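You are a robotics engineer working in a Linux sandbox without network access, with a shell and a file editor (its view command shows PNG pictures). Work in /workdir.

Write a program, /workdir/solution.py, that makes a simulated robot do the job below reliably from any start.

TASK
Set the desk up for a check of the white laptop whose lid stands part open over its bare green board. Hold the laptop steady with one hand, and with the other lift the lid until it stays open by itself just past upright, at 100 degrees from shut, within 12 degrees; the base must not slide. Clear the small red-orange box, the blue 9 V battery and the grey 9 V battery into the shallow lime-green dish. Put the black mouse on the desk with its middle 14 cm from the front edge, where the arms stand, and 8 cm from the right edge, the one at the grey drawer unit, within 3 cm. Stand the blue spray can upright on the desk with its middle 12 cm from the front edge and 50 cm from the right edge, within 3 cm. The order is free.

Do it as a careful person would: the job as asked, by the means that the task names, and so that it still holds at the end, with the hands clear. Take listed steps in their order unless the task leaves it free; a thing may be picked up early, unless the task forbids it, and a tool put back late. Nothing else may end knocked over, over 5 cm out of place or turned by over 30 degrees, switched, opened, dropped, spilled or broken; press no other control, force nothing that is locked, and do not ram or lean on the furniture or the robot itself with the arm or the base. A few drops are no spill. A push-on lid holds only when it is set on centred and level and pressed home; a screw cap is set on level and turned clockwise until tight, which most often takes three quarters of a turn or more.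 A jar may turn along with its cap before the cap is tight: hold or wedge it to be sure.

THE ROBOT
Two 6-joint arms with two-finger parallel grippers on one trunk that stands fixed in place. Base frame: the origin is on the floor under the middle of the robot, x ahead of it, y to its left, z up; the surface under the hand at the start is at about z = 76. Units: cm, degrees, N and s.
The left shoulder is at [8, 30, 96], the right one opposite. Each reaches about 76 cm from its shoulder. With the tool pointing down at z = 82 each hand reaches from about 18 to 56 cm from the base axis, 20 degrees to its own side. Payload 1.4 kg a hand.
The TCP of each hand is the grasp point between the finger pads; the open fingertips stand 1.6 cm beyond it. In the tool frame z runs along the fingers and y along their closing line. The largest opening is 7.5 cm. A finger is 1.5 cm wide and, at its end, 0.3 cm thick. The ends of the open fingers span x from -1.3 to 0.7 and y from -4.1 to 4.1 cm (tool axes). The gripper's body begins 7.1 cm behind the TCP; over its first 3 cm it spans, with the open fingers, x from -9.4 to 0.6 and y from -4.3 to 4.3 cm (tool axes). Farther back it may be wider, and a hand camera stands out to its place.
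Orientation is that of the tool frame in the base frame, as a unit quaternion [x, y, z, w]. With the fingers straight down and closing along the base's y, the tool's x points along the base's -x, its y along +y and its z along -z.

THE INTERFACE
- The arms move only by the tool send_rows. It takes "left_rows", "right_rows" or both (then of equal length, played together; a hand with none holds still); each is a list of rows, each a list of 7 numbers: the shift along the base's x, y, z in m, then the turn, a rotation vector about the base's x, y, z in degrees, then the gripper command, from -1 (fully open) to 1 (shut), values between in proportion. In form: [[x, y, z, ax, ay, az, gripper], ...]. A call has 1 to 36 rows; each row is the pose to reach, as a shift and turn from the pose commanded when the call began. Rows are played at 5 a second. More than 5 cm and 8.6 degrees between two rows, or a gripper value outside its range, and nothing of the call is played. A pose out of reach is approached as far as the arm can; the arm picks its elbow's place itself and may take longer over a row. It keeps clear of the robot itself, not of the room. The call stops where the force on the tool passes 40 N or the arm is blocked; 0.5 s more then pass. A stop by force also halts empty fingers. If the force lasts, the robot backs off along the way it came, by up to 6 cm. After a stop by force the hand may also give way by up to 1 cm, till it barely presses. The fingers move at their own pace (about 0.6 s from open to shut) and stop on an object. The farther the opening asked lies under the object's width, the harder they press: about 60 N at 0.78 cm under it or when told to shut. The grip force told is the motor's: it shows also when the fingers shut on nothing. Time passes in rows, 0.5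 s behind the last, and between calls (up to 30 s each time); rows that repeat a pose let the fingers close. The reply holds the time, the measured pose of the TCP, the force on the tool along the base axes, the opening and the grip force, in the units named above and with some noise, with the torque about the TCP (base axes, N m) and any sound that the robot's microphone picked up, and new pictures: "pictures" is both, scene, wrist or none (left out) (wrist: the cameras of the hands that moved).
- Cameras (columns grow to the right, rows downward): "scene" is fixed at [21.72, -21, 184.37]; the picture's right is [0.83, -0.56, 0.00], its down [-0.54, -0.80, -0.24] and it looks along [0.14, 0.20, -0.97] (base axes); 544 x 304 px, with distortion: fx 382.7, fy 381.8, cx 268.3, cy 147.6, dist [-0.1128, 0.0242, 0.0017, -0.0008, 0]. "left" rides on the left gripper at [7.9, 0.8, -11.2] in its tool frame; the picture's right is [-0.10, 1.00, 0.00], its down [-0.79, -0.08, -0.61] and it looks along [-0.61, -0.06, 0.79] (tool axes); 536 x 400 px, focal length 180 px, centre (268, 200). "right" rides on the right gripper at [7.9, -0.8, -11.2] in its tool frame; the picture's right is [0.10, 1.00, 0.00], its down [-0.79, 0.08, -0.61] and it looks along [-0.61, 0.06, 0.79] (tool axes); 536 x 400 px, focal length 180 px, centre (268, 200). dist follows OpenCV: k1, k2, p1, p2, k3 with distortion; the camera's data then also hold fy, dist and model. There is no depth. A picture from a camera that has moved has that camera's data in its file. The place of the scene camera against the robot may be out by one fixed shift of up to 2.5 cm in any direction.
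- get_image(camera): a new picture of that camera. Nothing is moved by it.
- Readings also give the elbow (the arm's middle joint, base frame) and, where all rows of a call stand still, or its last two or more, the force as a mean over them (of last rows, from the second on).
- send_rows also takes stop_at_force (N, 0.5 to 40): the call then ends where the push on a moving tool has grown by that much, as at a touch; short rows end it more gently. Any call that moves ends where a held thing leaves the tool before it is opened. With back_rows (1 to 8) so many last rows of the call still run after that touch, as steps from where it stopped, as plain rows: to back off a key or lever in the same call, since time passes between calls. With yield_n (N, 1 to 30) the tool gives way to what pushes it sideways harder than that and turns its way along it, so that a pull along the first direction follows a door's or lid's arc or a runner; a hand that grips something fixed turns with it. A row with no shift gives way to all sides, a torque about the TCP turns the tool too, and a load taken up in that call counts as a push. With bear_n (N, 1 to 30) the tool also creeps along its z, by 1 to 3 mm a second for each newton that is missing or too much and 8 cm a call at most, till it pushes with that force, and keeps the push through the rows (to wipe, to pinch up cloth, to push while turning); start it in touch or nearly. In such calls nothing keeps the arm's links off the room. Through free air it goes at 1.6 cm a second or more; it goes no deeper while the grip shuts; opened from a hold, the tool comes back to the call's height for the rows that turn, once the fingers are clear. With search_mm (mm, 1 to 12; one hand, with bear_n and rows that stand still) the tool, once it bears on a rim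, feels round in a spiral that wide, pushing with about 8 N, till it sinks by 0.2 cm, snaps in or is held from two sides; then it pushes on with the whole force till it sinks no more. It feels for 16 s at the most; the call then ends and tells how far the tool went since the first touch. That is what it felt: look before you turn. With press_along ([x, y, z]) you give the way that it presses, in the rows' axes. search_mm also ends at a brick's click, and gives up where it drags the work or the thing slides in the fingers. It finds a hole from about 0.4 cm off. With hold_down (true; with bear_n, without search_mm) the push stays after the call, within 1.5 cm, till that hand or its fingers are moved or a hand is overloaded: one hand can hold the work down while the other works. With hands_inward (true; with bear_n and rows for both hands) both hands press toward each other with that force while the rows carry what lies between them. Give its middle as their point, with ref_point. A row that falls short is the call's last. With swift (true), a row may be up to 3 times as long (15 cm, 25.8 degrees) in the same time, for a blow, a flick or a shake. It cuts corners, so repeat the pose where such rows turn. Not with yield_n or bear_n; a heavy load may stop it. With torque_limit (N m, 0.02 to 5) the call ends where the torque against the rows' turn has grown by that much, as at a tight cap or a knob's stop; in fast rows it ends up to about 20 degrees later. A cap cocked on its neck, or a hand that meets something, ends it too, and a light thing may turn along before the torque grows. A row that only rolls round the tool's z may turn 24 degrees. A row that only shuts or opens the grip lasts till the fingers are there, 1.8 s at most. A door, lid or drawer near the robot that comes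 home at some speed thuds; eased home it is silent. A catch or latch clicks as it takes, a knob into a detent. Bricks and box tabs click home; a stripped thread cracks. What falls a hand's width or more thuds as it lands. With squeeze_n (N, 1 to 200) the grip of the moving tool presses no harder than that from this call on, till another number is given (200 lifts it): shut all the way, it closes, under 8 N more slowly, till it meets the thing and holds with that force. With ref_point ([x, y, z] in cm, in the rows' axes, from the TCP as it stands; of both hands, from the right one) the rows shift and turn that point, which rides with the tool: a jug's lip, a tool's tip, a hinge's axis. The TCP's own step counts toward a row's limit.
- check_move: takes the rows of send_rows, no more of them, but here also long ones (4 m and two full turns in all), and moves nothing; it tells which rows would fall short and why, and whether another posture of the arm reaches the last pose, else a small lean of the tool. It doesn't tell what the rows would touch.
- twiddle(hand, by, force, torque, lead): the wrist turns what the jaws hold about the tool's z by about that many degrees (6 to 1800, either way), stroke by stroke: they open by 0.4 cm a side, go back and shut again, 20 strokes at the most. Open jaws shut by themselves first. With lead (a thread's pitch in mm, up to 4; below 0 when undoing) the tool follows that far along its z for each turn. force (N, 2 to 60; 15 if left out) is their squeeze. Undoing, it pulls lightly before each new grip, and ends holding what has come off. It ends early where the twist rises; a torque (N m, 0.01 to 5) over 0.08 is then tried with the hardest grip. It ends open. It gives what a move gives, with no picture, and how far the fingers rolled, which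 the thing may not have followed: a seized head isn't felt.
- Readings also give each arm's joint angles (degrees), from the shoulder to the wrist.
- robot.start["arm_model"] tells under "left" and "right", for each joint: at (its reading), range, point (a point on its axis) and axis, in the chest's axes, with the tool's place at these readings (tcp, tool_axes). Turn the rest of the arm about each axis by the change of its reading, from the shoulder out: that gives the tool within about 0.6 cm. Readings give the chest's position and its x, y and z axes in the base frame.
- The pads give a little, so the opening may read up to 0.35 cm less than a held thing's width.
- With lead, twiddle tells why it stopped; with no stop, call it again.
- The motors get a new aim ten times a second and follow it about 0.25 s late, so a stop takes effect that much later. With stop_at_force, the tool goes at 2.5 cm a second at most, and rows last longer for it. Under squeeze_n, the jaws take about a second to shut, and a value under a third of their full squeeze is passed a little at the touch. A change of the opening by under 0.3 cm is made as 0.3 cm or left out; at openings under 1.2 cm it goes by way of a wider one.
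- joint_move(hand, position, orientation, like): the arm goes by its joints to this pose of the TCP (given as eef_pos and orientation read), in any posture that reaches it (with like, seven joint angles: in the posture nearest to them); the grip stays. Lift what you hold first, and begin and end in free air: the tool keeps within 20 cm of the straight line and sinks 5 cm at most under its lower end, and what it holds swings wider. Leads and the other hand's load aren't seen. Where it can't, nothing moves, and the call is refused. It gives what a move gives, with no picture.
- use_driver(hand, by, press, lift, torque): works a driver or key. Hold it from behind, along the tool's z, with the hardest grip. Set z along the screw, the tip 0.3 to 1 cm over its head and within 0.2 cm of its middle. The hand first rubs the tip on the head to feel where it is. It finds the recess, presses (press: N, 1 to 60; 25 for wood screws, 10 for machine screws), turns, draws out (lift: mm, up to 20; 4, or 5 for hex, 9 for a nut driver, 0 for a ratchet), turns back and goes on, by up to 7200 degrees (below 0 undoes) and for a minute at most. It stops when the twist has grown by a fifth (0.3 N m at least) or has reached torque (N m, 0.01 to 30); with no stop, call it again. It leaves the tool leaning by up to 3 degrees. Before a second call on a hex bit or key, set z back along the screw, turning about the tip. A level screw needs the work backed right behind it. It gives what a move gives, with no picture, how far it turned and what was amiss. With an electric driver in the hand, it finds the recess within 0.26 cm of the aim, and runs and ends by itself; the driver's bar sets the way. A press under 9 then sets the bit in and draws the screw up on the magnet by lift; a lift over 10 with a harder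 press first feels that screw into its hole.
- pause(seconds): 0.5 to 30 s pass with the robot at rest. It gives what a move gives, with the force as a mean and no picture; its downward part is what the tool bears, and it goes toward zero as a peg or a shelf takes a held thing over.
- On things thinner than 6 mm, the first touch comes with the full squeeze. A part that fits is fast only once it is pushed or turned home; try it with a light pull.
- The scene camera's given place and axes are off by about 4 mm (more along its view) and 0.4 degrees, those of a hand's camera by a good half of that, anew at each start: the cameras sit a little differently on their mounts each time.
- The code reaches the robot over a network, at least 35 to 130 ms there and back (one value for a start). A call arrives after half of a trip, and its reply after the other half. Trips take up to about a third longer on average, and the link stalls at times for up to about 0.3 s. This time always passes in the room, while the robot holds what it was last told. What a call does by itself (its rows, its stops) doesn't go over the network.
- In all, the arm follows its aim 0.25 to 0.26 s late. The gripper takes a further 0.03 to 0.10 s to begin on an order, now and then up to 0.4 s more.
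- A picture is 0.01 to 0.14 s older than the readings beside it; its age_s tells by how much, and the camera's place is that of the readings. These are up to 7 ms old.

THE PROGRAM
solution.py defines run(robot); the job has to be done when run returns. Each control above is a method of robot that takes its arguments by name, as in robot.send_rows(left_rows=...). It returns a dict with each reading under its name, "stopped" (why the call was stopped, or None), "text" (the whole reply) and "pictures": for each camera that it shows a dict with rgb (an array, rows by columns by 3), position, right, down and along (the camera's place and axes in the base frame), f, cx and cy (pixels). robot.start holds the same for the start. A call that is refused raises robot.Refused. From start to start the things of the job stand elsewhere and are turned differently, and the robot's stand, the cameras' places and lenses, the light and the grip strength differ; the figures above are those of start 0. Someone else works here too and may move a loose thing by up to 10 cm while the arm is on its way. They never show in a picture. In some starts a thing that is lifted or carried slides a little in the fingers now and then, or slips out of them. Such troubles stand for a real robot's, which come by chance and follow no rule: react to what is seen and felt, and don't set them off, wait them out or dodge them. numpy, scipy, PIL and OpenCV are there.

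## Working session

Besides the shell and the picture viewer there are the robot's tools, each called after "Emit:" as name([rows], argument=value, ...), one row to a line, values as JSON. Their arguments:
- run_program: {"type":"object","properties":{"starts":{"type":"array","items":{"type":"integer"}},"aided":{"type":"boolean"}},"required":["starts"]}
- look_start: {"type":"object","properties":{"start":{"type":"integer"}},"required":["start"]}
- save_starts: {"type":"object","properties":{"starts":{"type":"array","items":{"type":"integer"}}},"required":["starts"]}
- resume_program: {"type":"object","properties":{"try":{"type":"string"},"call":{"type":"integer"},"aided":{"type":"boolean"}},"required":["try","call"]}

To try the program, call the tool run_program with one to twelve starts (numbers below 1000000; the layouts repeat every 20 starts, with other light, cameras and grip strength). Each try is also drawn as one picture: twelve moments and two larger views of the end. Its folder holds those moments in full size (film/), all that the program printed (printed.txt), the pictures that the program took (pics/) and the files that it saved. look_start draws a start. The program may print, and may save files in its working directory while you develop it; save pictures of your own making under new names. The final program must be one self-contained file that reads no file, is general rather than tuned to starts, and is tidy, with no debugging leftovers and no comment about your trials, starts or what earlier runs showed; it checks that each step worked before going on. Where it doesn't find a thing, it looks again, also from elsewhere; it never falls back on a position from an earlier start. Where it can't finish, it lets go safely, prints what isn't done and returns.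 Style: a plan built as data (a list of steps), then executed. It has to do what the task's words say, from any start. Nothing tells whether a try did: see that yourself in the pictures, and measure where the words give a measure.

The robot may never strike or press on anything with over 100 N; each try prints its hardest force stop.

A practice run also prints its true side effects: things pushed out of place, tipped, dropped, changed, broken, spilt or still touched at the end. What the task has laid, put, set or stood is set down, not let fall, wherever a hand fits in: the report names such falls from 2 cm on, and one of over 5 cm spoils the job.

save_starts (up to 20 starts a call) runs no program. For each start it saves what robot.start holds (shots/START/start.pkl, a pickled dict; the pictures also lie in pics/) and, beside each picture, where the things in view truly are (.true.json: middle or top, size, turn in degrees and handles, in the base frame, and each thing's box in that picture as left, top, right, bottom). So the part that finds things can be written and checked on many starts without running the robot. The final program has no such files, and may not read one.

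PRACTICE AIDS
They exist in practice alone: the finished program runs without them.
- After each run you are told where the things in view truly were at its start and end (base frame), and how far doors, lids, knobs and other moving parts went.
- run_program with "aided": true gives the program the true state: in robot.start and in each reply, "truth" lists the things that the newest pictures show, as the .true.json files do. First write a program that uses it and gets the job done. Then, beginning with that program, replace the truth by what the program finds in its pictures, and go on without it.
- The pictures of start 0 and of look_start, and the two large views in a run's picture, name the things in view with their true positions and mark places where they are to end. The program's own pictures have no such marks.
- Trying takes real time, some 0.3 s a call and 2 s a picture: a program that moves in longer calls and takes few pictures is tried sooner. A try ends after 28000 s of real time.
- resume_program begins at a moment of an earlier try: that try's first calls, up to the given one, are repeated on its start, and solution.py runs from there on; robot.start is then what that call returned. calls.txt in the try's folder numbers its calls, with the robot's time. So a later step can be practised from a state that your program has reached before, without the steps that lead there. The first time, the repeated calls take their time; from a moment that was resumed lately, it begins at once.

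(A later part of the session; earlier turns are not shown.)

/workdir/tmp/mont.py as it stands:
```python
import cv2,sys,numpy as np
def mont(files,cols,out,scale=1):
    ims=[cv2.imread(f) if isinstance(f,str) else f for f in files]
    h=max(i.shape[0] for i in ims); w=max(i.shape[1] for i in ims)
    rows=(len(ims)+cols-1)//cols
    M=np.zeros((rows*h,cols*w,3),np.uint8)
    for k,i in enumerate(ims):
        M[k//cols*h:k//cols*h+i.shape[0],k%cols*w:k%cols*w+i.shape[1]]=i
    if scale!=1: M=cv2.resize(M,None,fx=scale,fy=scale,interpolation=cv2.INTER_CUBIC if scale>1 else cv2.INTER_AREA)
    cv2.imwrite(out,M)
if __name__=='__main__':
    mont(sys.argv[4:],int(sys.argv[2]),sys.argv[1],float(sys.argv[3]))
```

View /workdir/tmp/a.png

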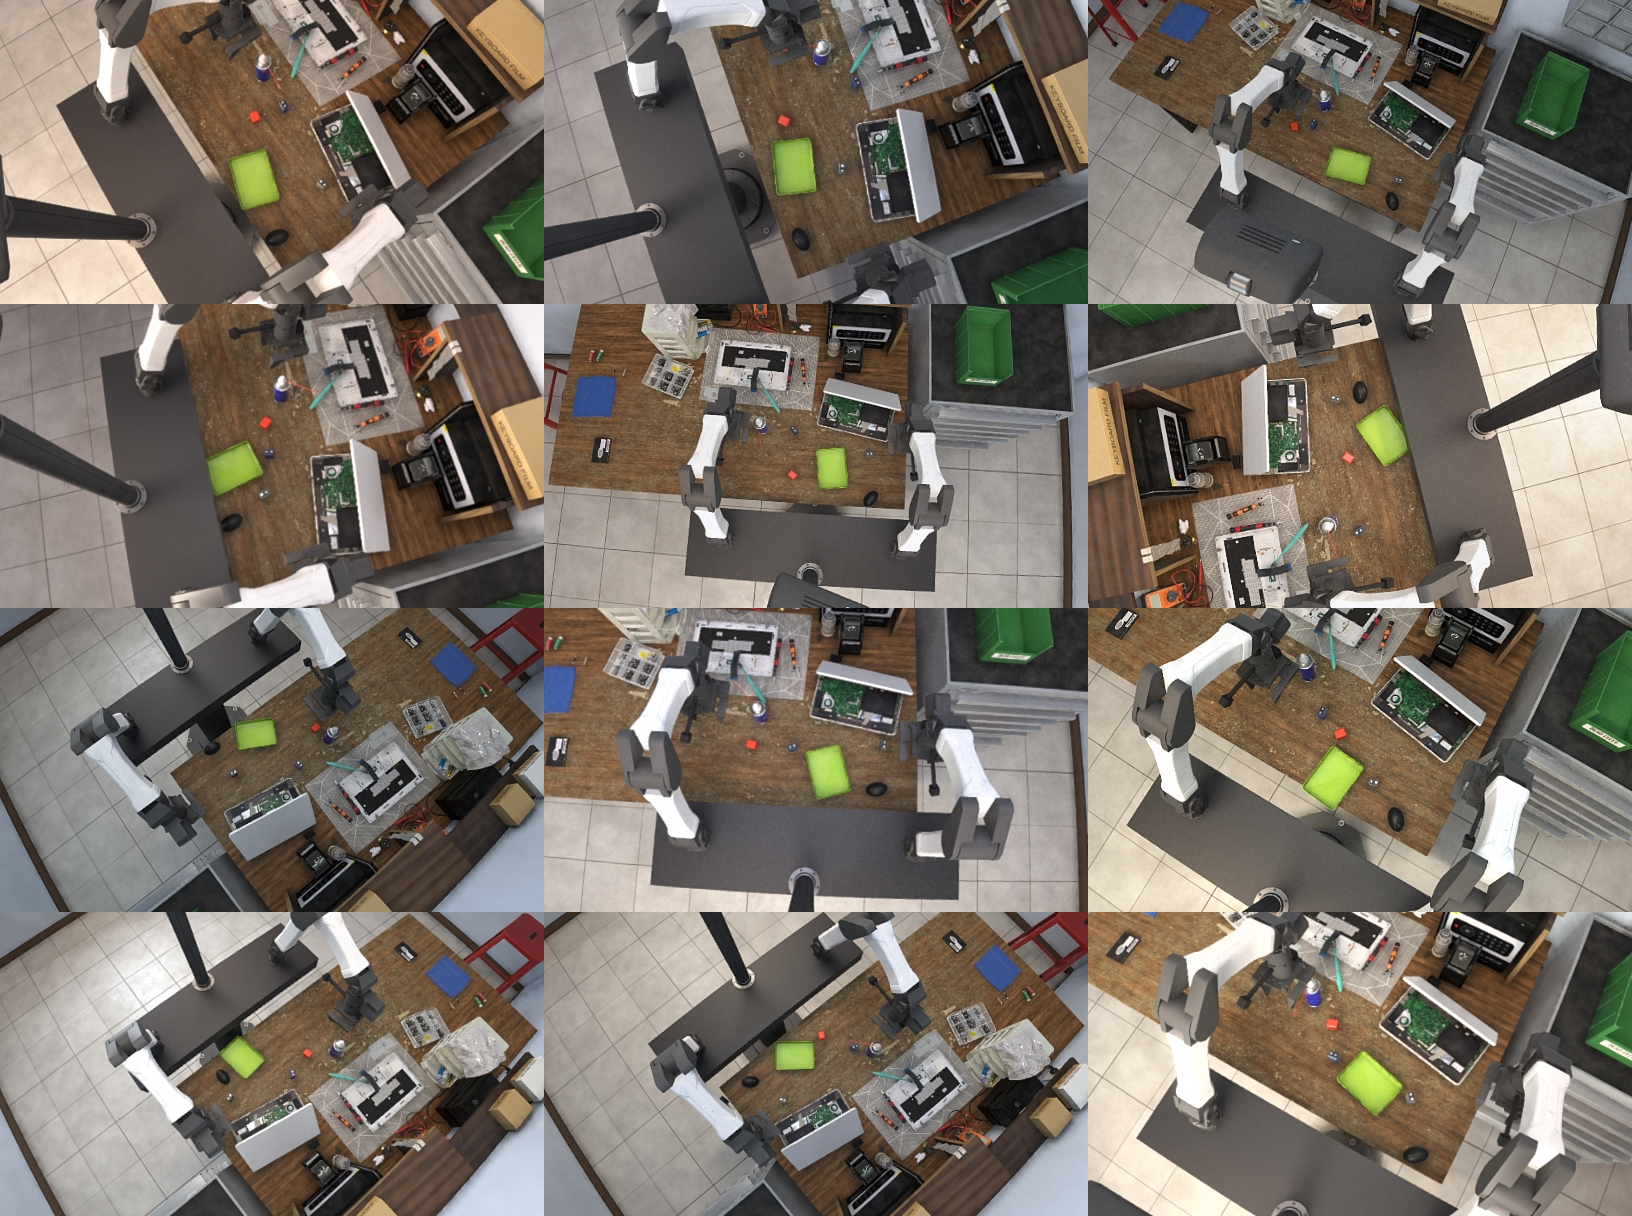

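View /workdir/tmp/b.png

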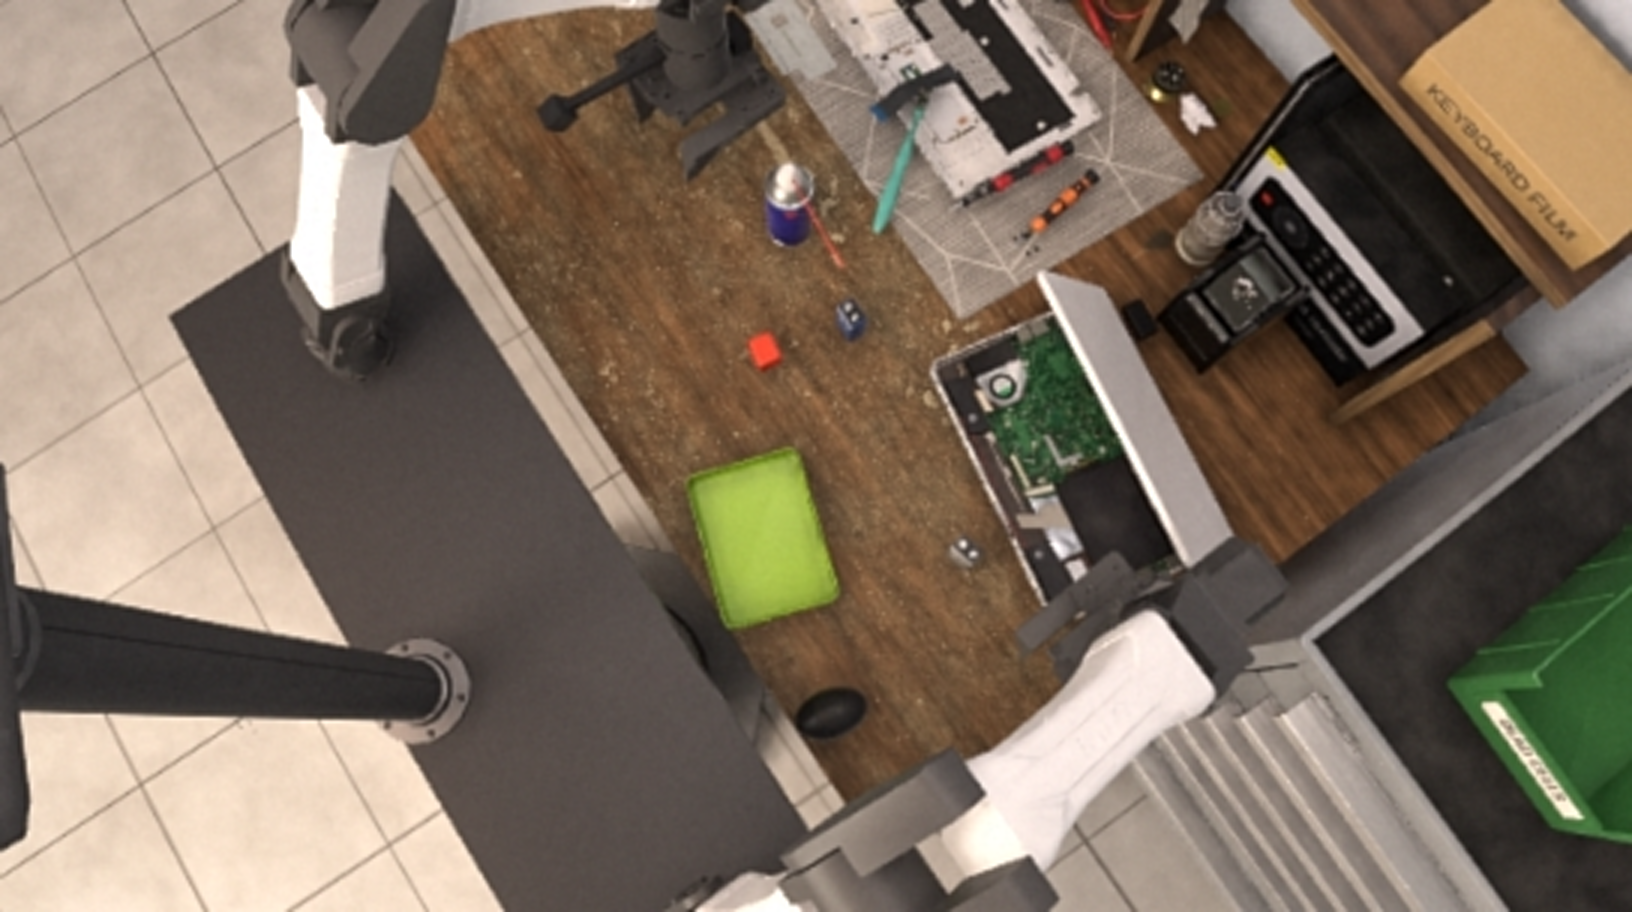

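```bash
cd /workdir; python3 tmp/mont.py tmp/a.png 2 1.5 shots/0/pics/000_right.png shots/0/pics/000_left.png shots/3/pics/000_right.png shots/3/pics/000_left.png; python3 tmp/mont.py tmp/b.png 3 1 $(for i in $(seq 12 19); do echo shots/$i/pics/000_scene.png; done)
python3 - <<'E'
import json
th={}
for s in range(20):
    off=None
    L=[]
    for c in ['scene','left','right']:
        t=json.load(open(f'/workdir/shots/{s}/pics/000_{c}.true.json'))
        L+=t['things']
    lap=[x for x in L if x['name']=='opened laptop'][0]['centre']
    dx,dy=lap[0]-56.7,lap[1]+14.3
    for x in L:
        c=x.get('centre',x.get('top'))
        th.setdefault(x['name'],set()).add((round(c[0]-dx,1),round(c[1]-dy,1),c[2],str(x.get('size')),x.get('yaw')))
for k,v in th.items():
    print(k,len(v),list(v)[:3])
E
```

```text
opened laptop 1 [(56.7, -14.3, 76.9, '[27.9, 18.6, 1.8]', -100.0)]
laptop lid 1 [(61.1, -15.1, 85.7, 'None', None)]
wireless mouse 20 [(25.6, -20.6, 77.5, '[4.6, 7.0, 3.0]', -48.0), (36.0, -18.7, 77.5, '[4.6, 7.0, 3.0]', -39.0), (22.5, -15.3, 77.5, '[4.6, 7.0, 3.0]', -7.0)]
bare desk edge 1 [(32.5, 36.0, 76.0, '[132.0, 24.0]', -90.0)]
small orange box 20 [(39.7, 8.3, 77.2, '[2.4, 3.0, 2.4]', -107.0), (30.3, 8.9, 77.2, '[2.4, 3.0, 2.4]', -32.0), (38.4, 16.7, 77.2, '[2.4, 3.0, 2.4]', -37.0)]
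green parts dish 20 [(35.6, -5.4, 76.9, '[15.0, 11.0, 1.8]', 5.0), (33.7, -5.7, 76.9, '[15.0, 11.0, 1.8]', 8.0), (27.3, -4.0, 76.9, '[15.0, 11.0, 1.8]', 72.0)]
9 V battery 40 [(37.6, -19.8, 78.4, '[2.6, 1.8, 4.8]', -69.0), (42.3, -15.8, 78.4, '[2.6, 1.8, 4.8]', -86.0), (25.1, -23.1, 78.4, '[2.6, 1.8, 4.8]', -60.0)]
contact cleaner can 20 [(47.5, 21.3, 81.3, '[4.6, 4.6, 10.6]', 63.0), (49.1, 17.7, 81.3, '[4.6, 4.6, 10.6]', 63.0), (47.6, 22.7, 81.3, '[4.6, 4.6, 10.6]', 174.0)]
spray button 20 [(47.8, 20.4, 87.7, 'None', None), (47.1, 20.0, 87.7, 'None', None), (47.9, 21.2, 87.7, 'None', None)]
touchpad bracket 1 [(59.8, 40.2, 76.2, '[12.2, 5.7, 0.2]', -94.0)]
old toothbrush 1 [(61.0, 20.7, 77.3, '[16.4, 1.6, 1.5]', 37.0)]
keyboard ribbon 1 [(66.8, 26.5, 77.2, 'None', None)]
laptop fan 1 [(54.9, -4.8, 77.2, 'None', None)]
woven work mat 1 [(72.3, 25.0, 76.1, '[45.0, 31.1, 0.1]', -92.0)]
laptop top case 1 [(73.3, 27.9, 76.8, '[28.7, 18.7, 1.4]', -93.0)]
top grey unit drawer 1 [(69.4, -64.0, 85.4, 'None', None)]
dead cell bin 1 [(76.0, -54.0, 100.2, '[15.0, 23.5, 12.5]', -90.0)]
red precision screwdriver 1 [(69.1, 12.9, 76.9, '[1.5, 1.5, 15.6]', 86.0)]
```

View /workdir/tmp/a.png

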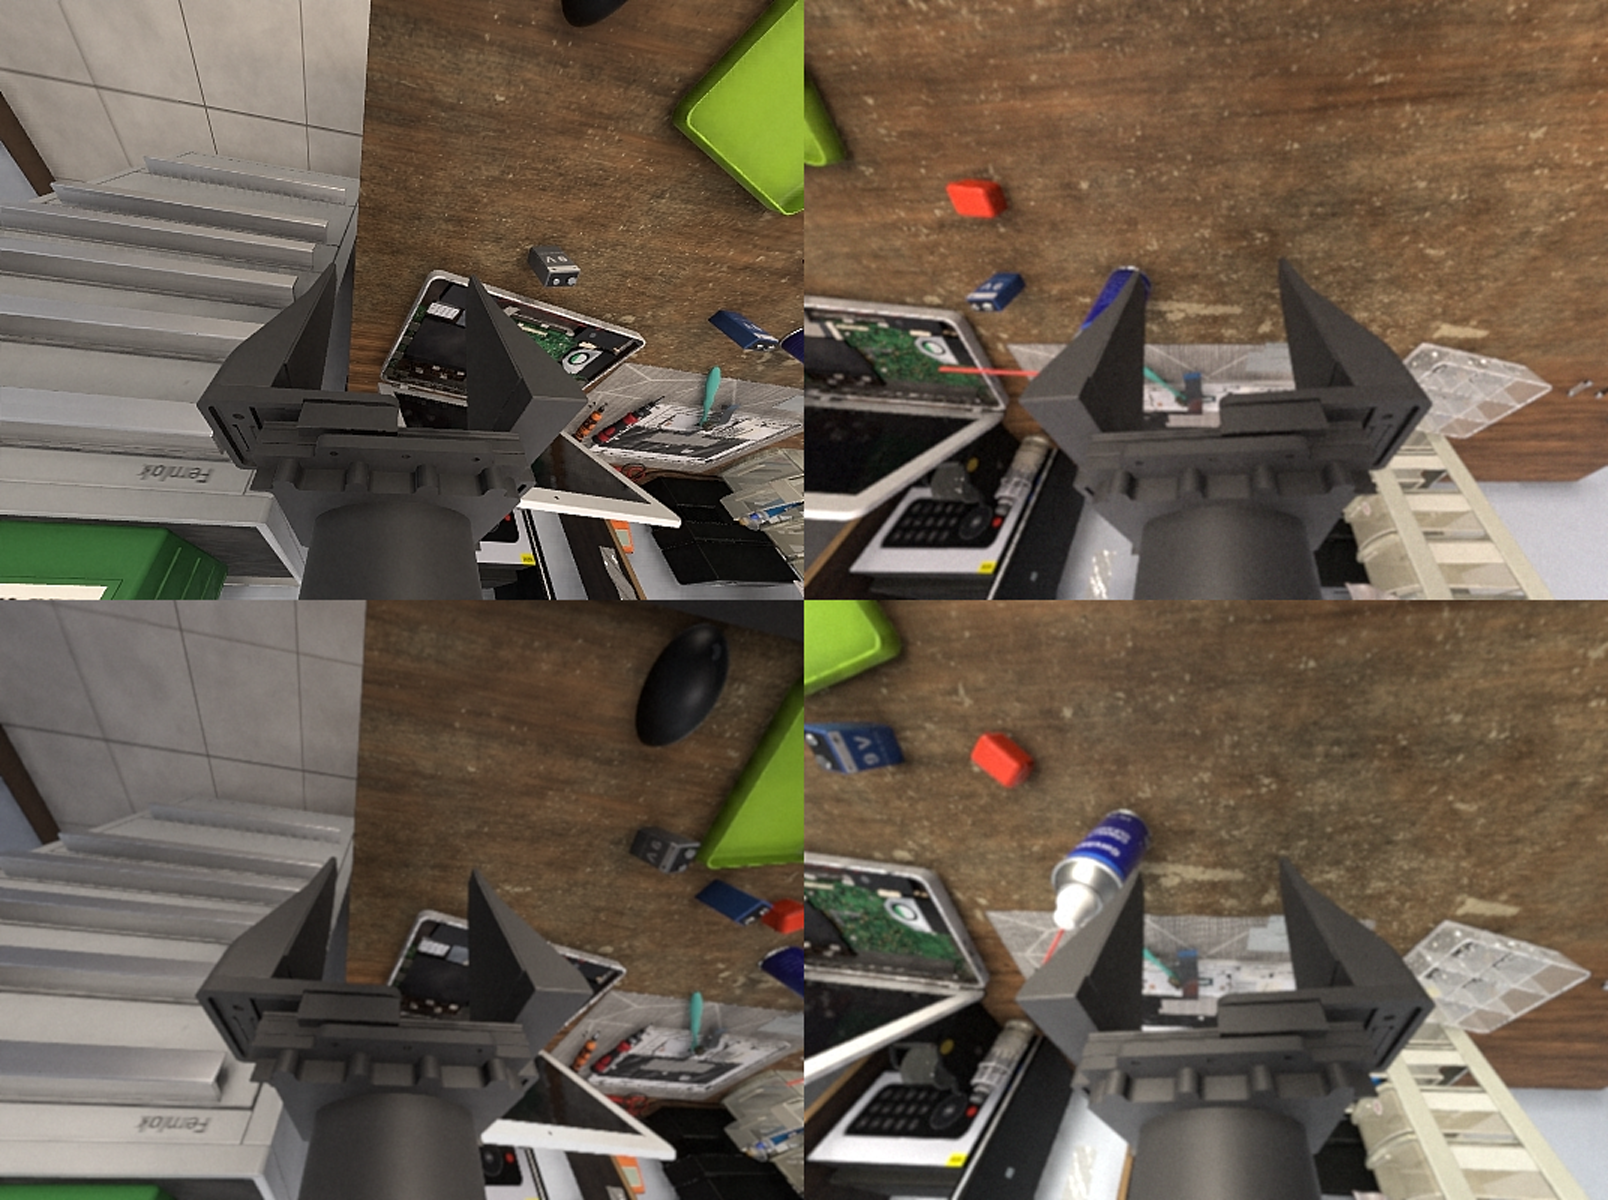

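View /workdir/tmp/b.png

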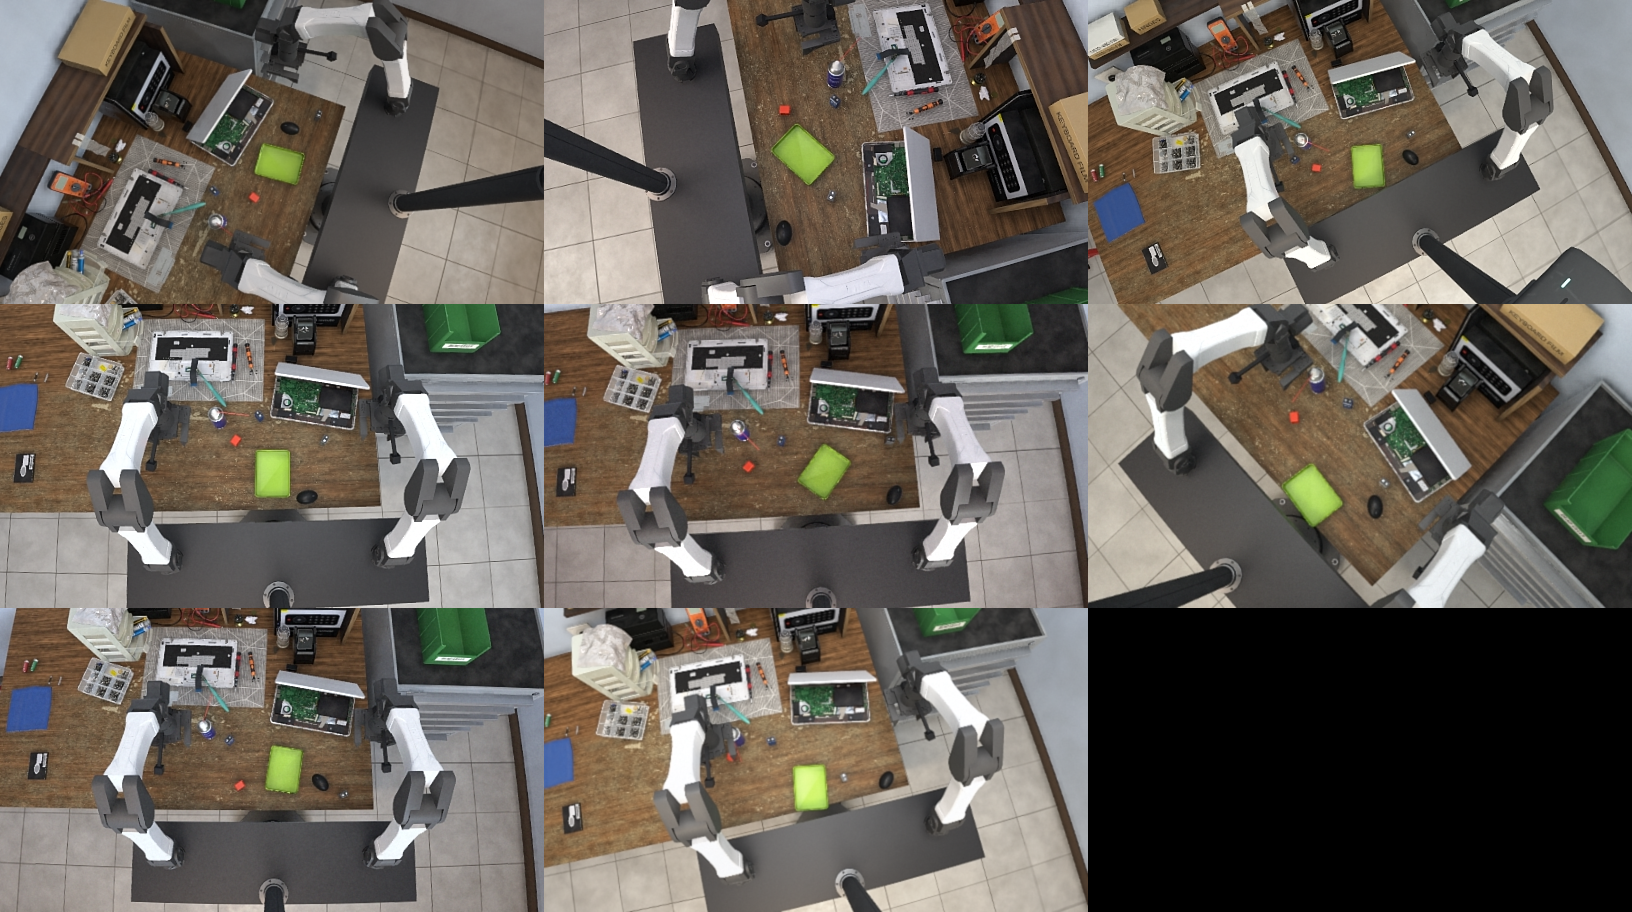

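```bash
cd /workdir; cat > tmp/util.py <<'E'
import json,pickle,numpy as np,cv2,glob,os
from scipy.spatial.transform import Rotation as Rot
np.set_printoptions(precision=2,suppress=True,linewidth=200)
def load(s):
    st=pickle.load(open(f'/workdir/shots/{s}/start.pkl','rb'))
    L=[];seen=set()
    for c in ['scene','left','right']:
        for x in json.load(open(f'/workdir/shots/{s}/pics/000_{c}.true.json'))['things']:
            k=(x['name'],tuple(x.get('centre',x.get('top'))))
            if k not in seen: seen.add(k);L.append(x)
    return st,L
def proj(p,P):
    P=np.asarray(P,float); d=P-np.asarray(p['position'])
    z=d@np.asarray(p['along']); x=d@np.asarray(p['right'])/z; y=d@np.asarray(p['down'])/z
    if 'dist' in p:
        k1,k2,p1,p2,k3=p['dist']; r=x*x+y*y; g=1+r*(k1+r*(k2+r*k3))
        x,y=x*g+2*p1*x*y+p2*(r+2*x*x), y*g+p1*(r+2*y*y)+2*p2*x*y
    return np.stack([p['f']*x+p['cx'],p.get('fy',p['f'])*y+p['cy']],-1)
def ortho(p,z,xr=(0,90),yr=(-50,50),res=0.15):
    xs=np.arange(xr[1],xr[0],-res); ys=np.arange(yr[1],yr[0],-res)
    X,Y=np.meshgrid(xs,ys,indexing='ij')
    uv=proj(p,np.stack([X,Y,np.full_like(X,z)],-1)).astype(np.float32)
    return cv2.remap(p['rgb'],uv[...,0],uv[...,1],cv2.INTER_CUBIC)
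def save(f,rgb): cv2.imwrite(f,rgb[...,::-1])
E
cat > tmp/o1.py <<'E'
import sys; sys.path.insert(0,'tmp')
from util import *
from mont import mont
ims=[]
for s in [0,3,4,6,9,14]:
    st,L=load(s)
    p=st['pictures']['scene']
    o=ortho(p,76,(5,85),(-45,45),0.17).copy()
    for x in L:
        if 'size' in x and 'centre' in x:
            c=np.array(x['centre']);a=np.radians(x['yaw']);sx,sy,_=x['size']
            pts=[c[:2]+np.array([[np.cos(a),-np.sin(a)],[np.sin(a),np.cos(a)]])@[i*sx/2,j*sy/2] for i,j in[(-1,-1),(1,-1),(1,1),(-1,1)]]
            px=np.array([[(45-q[1])/.17,(85-q[0])/.17] for q in pts])
            cv2.polylines(o,[px.round().astype(np.int32)],True,(255,0,255),1)
    lap=[x for x in L if x['name']=='opened laptop'][0]['centre']
    fx,ry=lap[0]-36.2,lap[1]-19.7
    cv2.line(o,(0,int((85-fx)/.17)),(600,int((85-fx)/.17)),(0,255,255));cv2.line(o,(int((45-ry)/.17),0),(int((45-ry)/.17),600),(0,255,255))
    ims.append(o[...,::-1])
mont(ims,3,'tmp/a.png')
# red box offset in all three cameras
for s in range(20):
    st,L=load(s)
    b=[x for x in L if x['name']=='small orange box'][0]['centre']
    out=[]
    for c in ['scene','left']:
        p=st['pictures'][c]; im=p['rgb'].astype(float)
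        uv=proj(p,b)
        m=((im[...,0]>2*im[...,1])&(im[...,0]>120)).astype(np.uint8)
        n,lab,stt,cen=cv2.connectedComponentsWithStats(m)
        k=[i for i in range(1,n) if stt[i,4]>15]
        if not k: out.append(None);continue
        i=min(k,key=lambda i:np.linalg.norm(cen[i]-uv))
        J=np.stack([proj(p,np.array(b)+d)-uv for d in([.1,0,0],[0,.1,0])],1)*10
        out.append(np.linalg.solve(J,cen[i]-uv))
    print(s,*out)
E
python3 tmp/o1.py
```

```text
0 [1.06 0.19] [-0.92  0.04]
1 [0.11 0.99] [-0.6  -0.64]
2 [0.55 1.99] [-0.58  0.21]
3 [-1.28 -1.63] [-0.69  0.56]
4 [-0.69 -1.68] [-0.33 -2.32]
5 [29.98 12.65] [-0.95  1.79]
6 [-1.07  1.64] [ 0.23 -0.45]
7 [1.85 0.48] [ 0.9  -0.64]
8 [0.16 1.36] [ 1.03 -0.39]
9 [ 1.56 -0.3 ] [-1.65 -1.09]
10 [ 0.18 -1.26] [-1.29 -1.88]
11 [-0.42 -1.08] [ 1.09 -0.19]
12 [0.91 0.48] [-0.68 -0.2 ]
13 [1.38 0.86] [-1.08 -0.47]
14 [ 0.31 -0.55] [-0.08 -0.96]
15 [ 0.83 -1.25] [ 2.1  -0.97]
16 [-1.24  0.67] [-0.55  0.76]
17 [-2.12 -0.55] [0.04 0.29]
18 [-1.19 -1.22] [-0.94 -0.02]
19 [0.39 0.86] [1.11 0.2 ]
```

View /workdir/tmp/a.png

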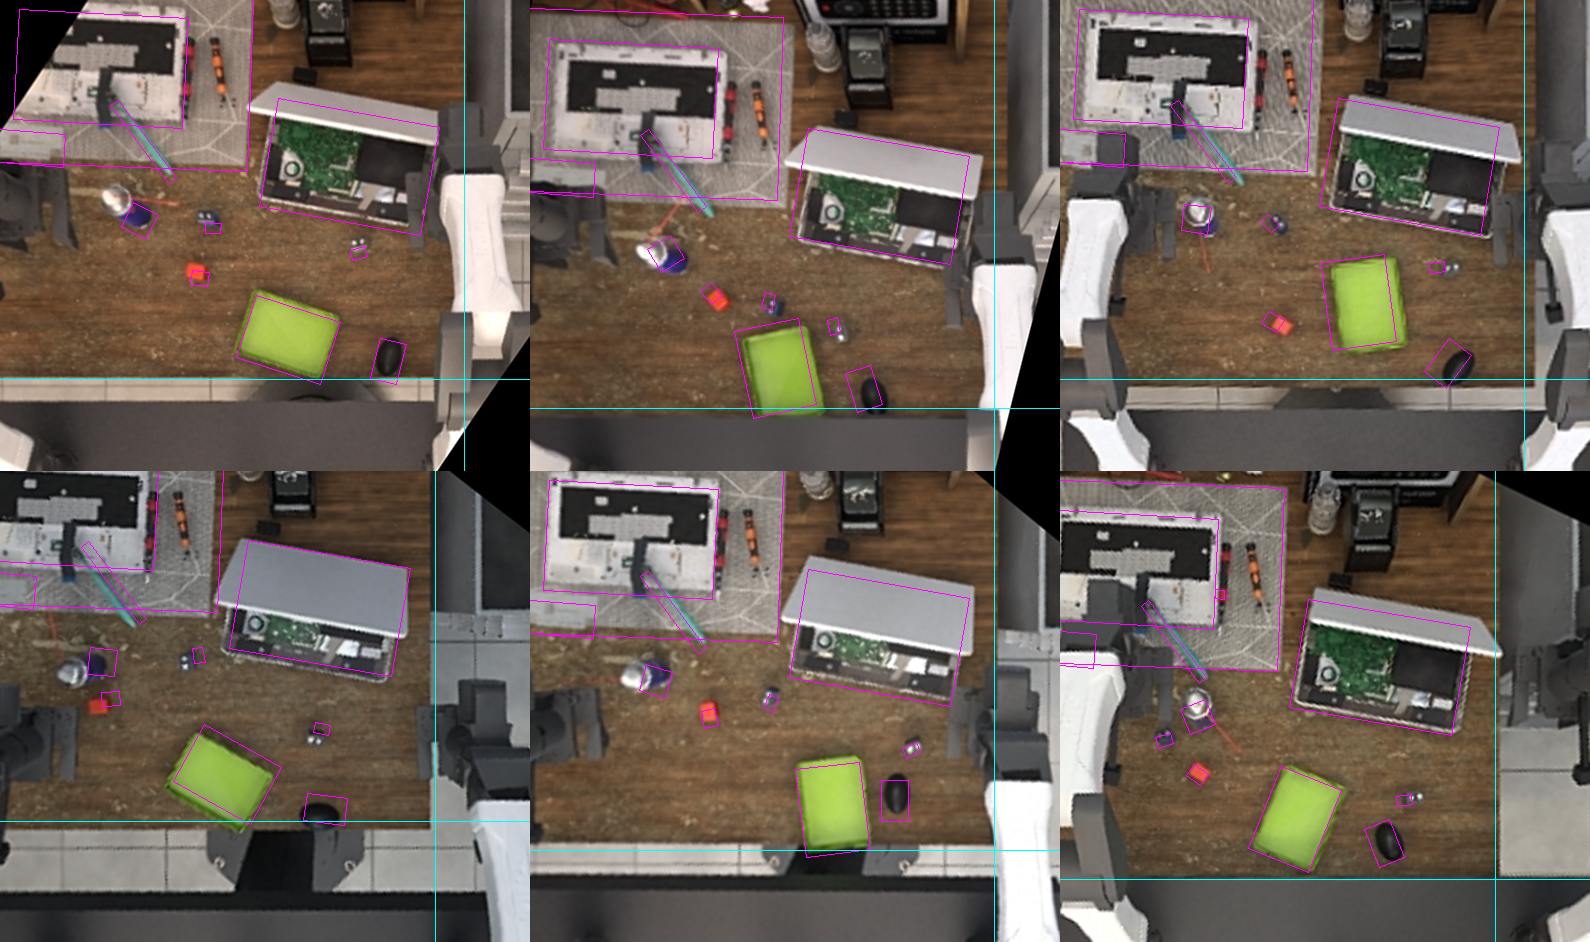

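```bash
cd /workdir; mkdir -p dev; cat > dev/base0.py <<'E'
import numpy as np, cv2, pickle, time
from scipy.spatial.transform import Rotation as Rot, Slerp
np.set_printoptions(precision=2,suppress=True,linewidth=200)
DOWN=np.diag([-1.,1,-1])
def tool(yaw=0,pitch=0,roll=0):
    return Rot.from_euler('ZY',[yaw,-pitch],degrees=True).as_matrix()@DOWN@Rot.from_euler('Z',roll,degrees=True).as_matrix()
class R0:
    def __init__(s,robot):
        s.r=robot; s.last=robot.start; s.g={'left':-1,'right':-1}; s.log=[]
    def pose(s,h): return np.array(s.last[h+'_eef_pos'],float),Rot.from_quat(s.last[h+'_orientation']).as_matrix()
    def rec(s,tag,r):
        s.last=r; s.log.append((tag,r))
    def go(s,h,p,R=None,g=None,step=3.,hold=0,pictures=None,tag='',**kw):
        p0,Ra=s.pose(h); p=np.array(p,float)
        if R is None: R=Ra
        if g is not None: s.g[h]=g
        rv=Rot.from_matrix(R@Ra.T).as_rotvec(degrees=True); d=p-p0
        n=int(max(1,np.ceil(np.linalg.norm(d)/step),np.ceil(np.linalg.norm(rv)/7)))
        rows=[[*(d*k/n/100),*(rv*k/n),s.g[h]] for k in range(1,n+1)]
        rows+=[rows[-1]]*hold
        rows=[[float(v) for v in r] for r in rows]
        if pictures: kw['pictures']=pictures
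        r=s.r.send_rows(**{h+'_rows':rows},**kw); s.rec(tag,r)
        p1,Rb=s.pose(h)
        print(tag,h,'t',r['clock'],'err',p1-p,Rot.from_matrix(Rb@R.T).as_rotvec(degrees=True),'F',r[h+'_wrist_force'],'w',r[h+'_grip_width'],r[h+'_finger_force'],'q',r[h+'_joint angles'],r['stopped'] or '')
        return r
    def dump(s): pickle.dump(s.log,open('log.pkl','wb'))
E
cat dev/base0.py > solution.py; cat >> solution.py <<'E'
def run(robot):
    A=R0(robot); A.rec('start',robot.start)
    print([x for x in dir(robot) if not x.startswith('_')])
    r=A.go('left',[35,25,97],tool(-10),tag='a'); print(r['text']); print(list(r.keys()))
    r=robot.check_move(left_rows=[[0.3,0,0,0,0,0,-1]]); print(r)
    A.go('left',[35,25,97],tool(-10),tag='a2',pictures='wrist')
    A.go('left',[33,15,90],tool(-25),tag='b')
    A.go('left',[33,15,90],tool(-25),tag='b2')
    A.go('left',[33,15,90],tool(-25),tag='b3',pictures='wrist')
    A.go('left',[33,15,84],tool(-25),tag='c',pictures='wrist')
    A.go('left',[33,15,81],tool(-25),tag='d',pictures='wrist')
    A.go('left',[33,15,90],tool(-25),tag='e',pictures='wrist')
    A.go('left',[33,15,92],tool(-100),tag='f',pictures='wrist')
    A.go('left',[33,15,92],tool(-25),tag='g',pictures='wrist')
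    A.go('left',[33,15,92],tool(60),tag='h',pictures='wrist')
    A.go('left',[33,22,92],tool(0),tag='i',pictures='wrist')
    A.go('left',[30,25,80],tool(0),tag='j',pictures='wrist')
    r=A.go('left',[30,25,76],tool(0),tag='touch',step=.5,stop_at_force=5,pictures='wrist'); print(r['text'])
    A.go('left',[30,25,90],tool(0),tag='k',g=1,pictures='wrist')
    A.go('left',[33,8,100],tool(0,10),tag='l',g=-1,pictures='wrist')
    A.go('right',[33,-25,100],tool(0),tag='m',pictures='wrist')
    A.go('right',[33,-14,104],tool(70,40),tag='n',pictures='both')
    A.go('left',[33,8,100],tool(-90,0),tag='o')
    r=robot.get_image(camera='right'); A.rec('o2',r); print(list(r.keys()),r['text'])
    A.dump()
E
```

```text
(no output)
```

Emit:
run_program(starts=[0], aided=true)

```text
start 0: the program ran to its end; ended at 37 s after 21 calls; force stops 0; side effects: none; picture: runs/002_start0/film.png
truly, at the start (base frame, cm): opened laptop middle [56.7, -14.3, 76.9], turned -100.0 degrees; laptop lid middle [61.1, -15.1, 85.7], turned to 55.0 degrees (shut 0.0, open 130.0); wireless mouse middle [23.6, -21.0, 77.5], turned -104.0 degrees; bare desk edge top [32.5, 36.0, 76.0], turned -90.0 degrees; small orange box middle [37.7, 11.1, 77.2], turned 172.0 degrees; green parts dish middle [27.3, -4.0, 76.9], turned 72.0 degrees; 9 V battery middle [46.3, 8.8, 78.4], turned -92.0 degrees; 9 V battery middle [42.0, -15.9, 78.4], turned -77.0 degrees; contact cleaner can middle [47.5, 21.3, 81.3], turned 63.0 degrees; spray button middle [47.4, 20.1, 87.7], slid to -0.0 (shut 0.0, open 0.2); touchpad bracket middle [59.8, 40.2, 76.2], turned -94.0 degrees; old toothbrush middle [61.0, 20.7, 77.3], turned 37.0 degrees; keyboard ribbon middle [66.8, 26.5,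 77.2], its own corners [[61.8, 27.8, 76.5], [61.8, 25.4, 76.9], [71.8, 25.1, 77.0], [72.0, 27.5, 77.0]], 100% lying open; laptop fan middle [54.9, -4.8, 77.2], turned to 0.0 degrees (shut 0.0, open 360.0); woven work mat middle [72.3, 25.0, 76.1], turned -92.0 degrees; laptop top case middle [73.3, 27.9, 76.8], turned -93.0 degrees
truly, at the end (base frame, cm): opened laptop middle [56.7, -14.3, 76.9], turned -100.0 degrees; laptop lid middle [61.1, -15.1, 85.7], turned to 55.0 degrees (shut 0.0, open 130.0); wireless mouse middle [23.6, -21.0, 77.5], turned -104.0 degrees; bare desk edge top [32.5, 36.0, 76.0], turned -90.0 degrees; small orange box middle [37.7, 11.1, 77.2], turned 172.0 degrees; green parts dish middle [27.3, -4.0, 76.9], turned 72.0 degrees; 9 V battery middle [46.3, 8.8, 78.4], turned -92.0 degrees; 9 V battery middle [42.0, -15.9, 78.4], turned -77.0 degrees; contact cleaner can middle [47.5, 21.3, 81.3], turned 63.0 degrees; spray button middle [47.4, 20.1, 87.7], slid to -0.0 (shut 0.0, open 0.2); laptop fan middle [54.9, -4.8, 77.2], turned to 0.0 degrees (shut 0.0, open 360.0); old toothbrush middle [61.0, 20.7, 77.3], turned 37.0 degrees; keyboard ribbon middle [66.8, 26.5, 77.2], its own corners [[61.8, 27.8, 76.5], [61.8, 25.4, 76.9], [71.8, 25.1, 77.0], [72.0, 27.5, 77.0]], 100% lying open; red precision screwdriver middle [69.1, 12.9, 76.9], turned 86.0 degrees
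truly, parts that move: laptop lid turns from 0 (shut) to 130 (open) degrees: 55 at the start, 55 to 55 on the way, 55 at the end; spray button slides from 0 (shut) to 2 (open) mm: -0 at the start, -0 to -0 on the way, -0 at the end; laptop fan turns from 0 (shut) to 360 (open) degrees: 0 at the start, 0 to 0 on the way, 0 at the end; tape roll turns from 0 (shut) to 360 (open) degrees: -0 at the start, -0 to -0 on the way, -0 at the end
, 13.5, 0.0, 102.1, 64.0, 89.6, -63.4] 
g left t 15.1 err [-0.51  0.09  0.22] [-0.36 -0.04 -1.13] F [-3.4, 1.3, 0.1] w 7.5 0.0 q [28.8, 17.6, 0.0, 97.3, 64.9, 89.7, 2.7] 
h left t 18.3 err [ 0.21 -0.04 -0.3 ] [0.23 0.53 0.  ] F [3.1, -1.3, -0.3] w 7.5 0.1 q [20.9, 11.5, 0.0, 106.4, 62.7, 90.0, 80.9] 
i left t 20.8 err [-0.09 -0.03  0.14] [-0.34 -0.11  1.03] F [-0.1, -1.0, -0.1] w 7.5 0.1 q [14.1, 12.4, 0.0, 104.2, 63.3, 89.7, 15.0] 
j left t 22.4 err [ 0.49 -0.24  0.27] [-0.34 -0.8  -0.11] F [0.9, -1.2, 2.6] w 7.5 0.0 q [10.2, 18.0, 0.0, 127.4, 33.8, 89.8, 10.0] 
touch left t 24.6 err [-0.13  0.1   1.72] [ 0.    0.57 -0.23] F [0.0, -1.3, -0.7] w 7.5 0.0 q [9.8, 22.4, 0.0, 129.3, 29.0, 89.9, 9.6] stopped in row 8 (left hand): the force on the tool changed by as much as was asked; the commanded pose now lies on the row's line, as far along as the tool got
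clock: 24.6
left_eef_pos: [29.87, 25.1, 77.72]
left_orientation: [0.002, 1.0, 0.0, -0.005]
left_wrist_force: [0.0, -1.3, -0.7]
left_ft_torque: [-0.06, 0.05, 0.0]
left_grip_width: 7.5
left_finger_force: 0.0
left_joint angles: [9.8, 22.4, 0.0, 129.3, 29.0, 89.9, 9.6]
left_elbow: [17.9, 28.02, 120.4]
right_eef_pos: [39.7, -30.0, 88.41]
right_orientation: [-0.005, 1.0, -0.004, 0.0]
right_wrist_force: [-0.6, 0.2, -1.0]
right_ft_torque: [0.0, 0.0, 0.01]
right_grip_width: 7.5
right_finger_force: 0.0
right_joint angles: [0.3, 26.8, 0.0, 93.3, 59.9, 90.5, -0.2]
right_elbow: [19.9, -29.91, 119.6]
left joints allow a turn about the tool's z of: [130.0, -110.0]
chest position: [0.01, 0.01, 96.02]
chest axes: [[1.0, 0.0, 0.0], [0.0, 1.0, 0.0], [0.0, 0.0, 1.0]]
stopped in row 8 (left hand): the force on the tool changed by as much as was asked; the commanded pose now lies on the row's line, as far along as the tool got
k left t 26.2 err [-0.22  0.11 -0.28] [ 0.11  1.03 -0.46] F [-0.4, -0.2, -2.4] w 0.0 41.5 q [9.9, 7.2, 0.0, 116.3, 57.5, 90.0, 9.5] 
l left t 28.4 err [0.04 0.14 0.44] [-0.26 -0.78  0.32] F [-1.9, 3.7, -2.0] w 7.5 0.1 q [37.7, 16.6, 0.0, 78.9, 75.7, 96.4, 37.5] 
m right t 30.0 err [-0.04 -0.27 -0.51] [-0.23  0.8   0.23] F [2.2, 0.3, -1.6] w 7.5 0.1 q [8.7, 10.7, 0.0, 89.6, 80.5, 90.2, 8.5] 
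n right t 33.1 err [0.14 0.11 0.47] [ 0.41  0.73 -0.53] F [1.8, -1.1, 1.0] w 7.5 0.1 q [20.3, -8.5, 0.0, 102.2, 58.1, 60.3, -41.4] 
o left t 36.4 err [ 0.35 -0.08  0.05] [-0.41 -1.05  0.49] F [4.9, -2.5, 2.4] w 7.5 0.2 q [44.2, 24.1, 0.0, 70.5, 84.4, 90.4, -45.3] 
['stopped', 'text', 'taken', 'truth', 'pictures'] taken
```

```bash
cd /workdir; ls -R runs/002_start0 | head -80; head -60 runs/002_start0/printed.txt | cut -c1-420; cat runs/002_start0/calls.txt | cut -c1-200 | head -8
```

```text
runs/002_start0:
calls.txt
film
film.png
log.pkl
pics
printed.txt
solution.py

runs/002_start0/film:
00_0s.png
01_6s.png
02_6s.png
03_12s.png
04_18s.png
05_18s.png
06_25s.png
07_25s.png
08_30s.png
09_33s.png
10_33s.png
11_37s.png

runs/002_start0/pics:
000_left.json
000_left.png
000_right.json
000_right.png
000_scene.json
000_scene.png
003_left.json
003_left.png
006_left.json
006_left.png
008_left.json
008_left.png
009_left.json
009_left.png
010_left.json
010_left.png
011_left.json
011_left.png
013_left.json
013_left.png
014_left.json
014_left.png
016_left.json
016_left.png
017_left.json
017_left.png
018_left.json
018_left.png
020_left.json
020_left.png
021_left.json
021_left.png
022_right.json
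022_right.png
024_right.json
024_right.png
024_scene.json
024_scene.png
026_right.json
026_right.png
['Refused', 'start']
a left t 1.4 err [-0.24 -0.04 -0.56] [-0.05  0.7   0.24] F [0.7, 0.6, -2.7] w 7.5 0.3 q [9.8, 14.7, 0.0, 91.6, 74.4, 89.8, 0.1] 
clock: 1.4
left_eef_pos: [34.76, 24.96, 96.44]
left_orientation: [0.085, 0.996, -0.001, -0.006]
left_wrist_force: [0.7, 0.6, -2.7]
left_ft_torque: [-0.01, -0.04, -0.05]
left_grip_width: 7.5
left_finger_force: 0.3
left_joint angles: [9.8, 14.7, 0.0, 91.6, 74.4, 89.8, 0.1]
left_elbow: [14.6, 28.5, 121.48]
right_eef_pos: [39.7, -29.99, 88.41]
right_orientation: [-0.005, 1.0, -0.004, 0.0]
right_wrist_force: [-0.1, 1.2, 0.3]
right_ft_torque: [0.01, 0.02, -0.02]
right_grip_width: 7.5
right_finger_force: 0.1
right_joint angles: [0.3, 26.8, 0.0, 93.3, 59.9, 90.5, -0.2]
right_elbow: [19.9, -29.91, 119.6]
left joints allow a turn about the tool's z of: [120.0, -120.0]
chest position: [0.01, 0.01, 96.02]
chest axes: [[1.0, 0.0, 0.0], [0.0, 1.0, 0.0], [0.0, 0.0, 1.0]]
['stopped', 'text', 'clock', 'left_eef_pos', 'left_orientation', 'left_wrist_force', 'left_ft_torque', 'left_grip_width', 'left_finger_force', 'left_joint angles', 'left_elbow', 'right_eef_pos', 'right_orientation', 'right_wrist_force', 'right_ft_torque', 'right_grip_width', 'right_finger_force', 'right_joint angles', 'right_elbow', "left joints allow a turn about the tool's z of", 'chest position', 'chest axes', 'tr
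{'stopped': None, 'text': 'left hand would fall short: row 1 (row 1: joint 4 at its end (1 is at the shoulder); short by 19.6 cm and 0.0 degrees; no clear posture reaches the last pose from here)', 'left hand would fall short': 'row 1 (row 1: joint 4 at its end (1 is at the shoulder); short by 19.6 cm and 0.0 degrees; no clear posture reaches the last pose from here)', 'truth': [{'name': 'opened laptop', 'centre': [5
a2 left t 2.5 err [0.04 0.03 0.13] [-0.01 -0.11  0.02] F [-4.7, -0.3, -3.3] w 7.5 0.1 q [9.8, 14.5, 0.0, 90.1, 75.3, 90.0, -0.3] 
b left t 4.1 err [0.23 0.05 0.69] [-0.37 -0.62 -0.29] F [-1.6, 1.4, 1.7] w 7.5 0.0 q [28.3, 19.3, 0.0, 98.6, 61.5, 89.9, 3.0] 
b2 left t 4.9 err [ 0.11 -0.06  0.11] [-0.25 -0.06  0.04] F [-0.3, 0.5, 1.4] w 7.5 0.0 q [28.5, 19.9, 0.0, 99.2, 60.7, 89.9, 3.5] 
b3 left t 5.8 err [ 0.02 -0.03 -0.09] [-0.05 -0.22 -0.18] F [0.0, 0.0, 1.2] w 7.5 0.1 q [28.7, 19.9, 0.0, 99.7, 60.2, 90.1, 3.5] 
c left t 6.9 err [-0.03  0.08  0.11] [-0.05 -0.22  0.04] F [-5.1, 2.5, 1.8] w 7.5 0.1 q [28.5, 24.4, 0.0, 107.4, 48.0, 90.1, 3.6] 
d left t 8.0 err [ 0.11 -0.11  0.  ] [ 0.11 -0.02  0.04] F [0.1, -0.3, 1.5] w 7.5 0.0 q [28.7, 28.4, 0.0, 109.6, 42.0, 90.1, 3.7] 
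e left t 9.4 err [-0.33  0.17 -0.92] [0.75 1.24 0.04] F [2.0, -1.3, -2.4] w 7.5 0.1 q [28.6, 21.0, 0.0, 100.4, 60.0, 90.1, 3.7] 
f left t 12.2 err [ 0.37 -0.17  0.44] [-0.66 -0.1   0.59] F [4.0, -2.3, 1.5] w 7.5 0.0 q [36.0, 13.5, 0.0, 102.1, 64.0, 89.6, -63.4] 
g left t 15.1 err [-0.51  0.09  0.22] [-0.36 -0.04 -1.13] F [-3.4, 1.3, 0.1] w 7.5 0.0 q [28.8, 17.6, 0.0, 97.3, 64.9, 89.7, 2.7] 
h left t 18.3 err [ 0.21 -0.04 -0.3 ] [0.23 0.53 0.  ] F [3.1, -1.3, -0.3] w 7.5 0.1 q [20.9, 11.5, 0.0, 106.4, 62.7, 90.0, 80.9] 
i left t 20.8 err [-0.09 -0.03  0.14] [-0.34 -0.11  1.03] F [-0.1, -1.0, -0.1] w 7.5 0.1 q [14.1, 12.4, 0.0, 104.2, 63.3, 89.7, 15.0] 
j left t 22.4 err [ 0.49 -0.24  0.27] [-0.34 -0.8  -0.11] F [0.9, -1.2, 2.6] w 7.5 0.0 q [10.2, 18.0, 0.0, 127.4, 33.8, 89.8, 10.0] 
touch left t 24.6 err [-0.13  0.1   1.72] [ 0.    0.57 -0.23] F [0.0, -1.3, -0.7] w 7.5 0.0 q [9.8, 22.4, 0.0, 129.3, 29.0, 89.9, 9.6] stopped in row 8 (left hand): the force on the tool changed by as much as was asked; the commanded pose now lies on the row's line, as far along as the tool got
clock: 24.6
left_eef_pos: [29.87, 25.1, 77.72]
left_orientation: [0.002, 1.0, 0.0, -0.005]
left_wrist_force: [0.0, -1.3, -0.7]
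left_ft_torque: [-0.06, 0.05, 0.0]
left_grip_width: 7.5
left_finger_force: 0.0
left_joint angles: [9.8, 22.4, 0.0, 129.3, 29.0, 89.9, 9.6]
left_elbow: [17.9, 28.02, 120.4]
right_eef_pos: [39.7, -30.0, 88.41]
right_orientation: [-0.005, 1.0, -0.004, 0.0]
right_wrist_force: [-0.6, 0.2, -1.0]
right_ft_torque: [0.0, 0.0, 0.01]
right_grip_width: 7.5
right_finger_force: 0.0
right_joint angles: [0.3, 26.8, 0.0, 93.3, 59.9, 90.5, -0.2]
right_elbow: [19.9, -29.91, 119.6]
left joints allow a turn about the tool's z of: [130.0, -110.0]
chest position: [0.01, 0.01, 96.02]
chest axes: [[1.0, 0.0, 0.0], [0.0, 1.0, 0.0], [0.0, 0.0, 1.0]]
stopped in row 8 (left hand): the force on the tool changed by as much as was asked; the commanded pose now lies on the row's line, as far along as the tool got
k left t 26.2 err [-0.22  0.11 -0.28] [ 0.11  1.03 -0.46] F [-0.4, -0.2, -2.4] w 0.0 41.5 q [9.9, 7.2, 0.0, 116.3, 57.5, 90.0, 9.5] 
l left t 28.4 err [0.04 0.14 0.44] [-0.26 -0.78  0.32] F [-1.9, 3.7, -2.0] w 7.5 0.1 q [37.7, 16.6, 0.0, 78.9, 75.7, 96.4, 37.5] 
1 1.4 s send_rows
2 1.5 s check_move
3 2.5 s send_rows
4 4.1 s send_rows
5 4.9 s send_rows
6 5.8 s send_rows
7 6.9 s send_rows
8 8.0 s send_rows
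```

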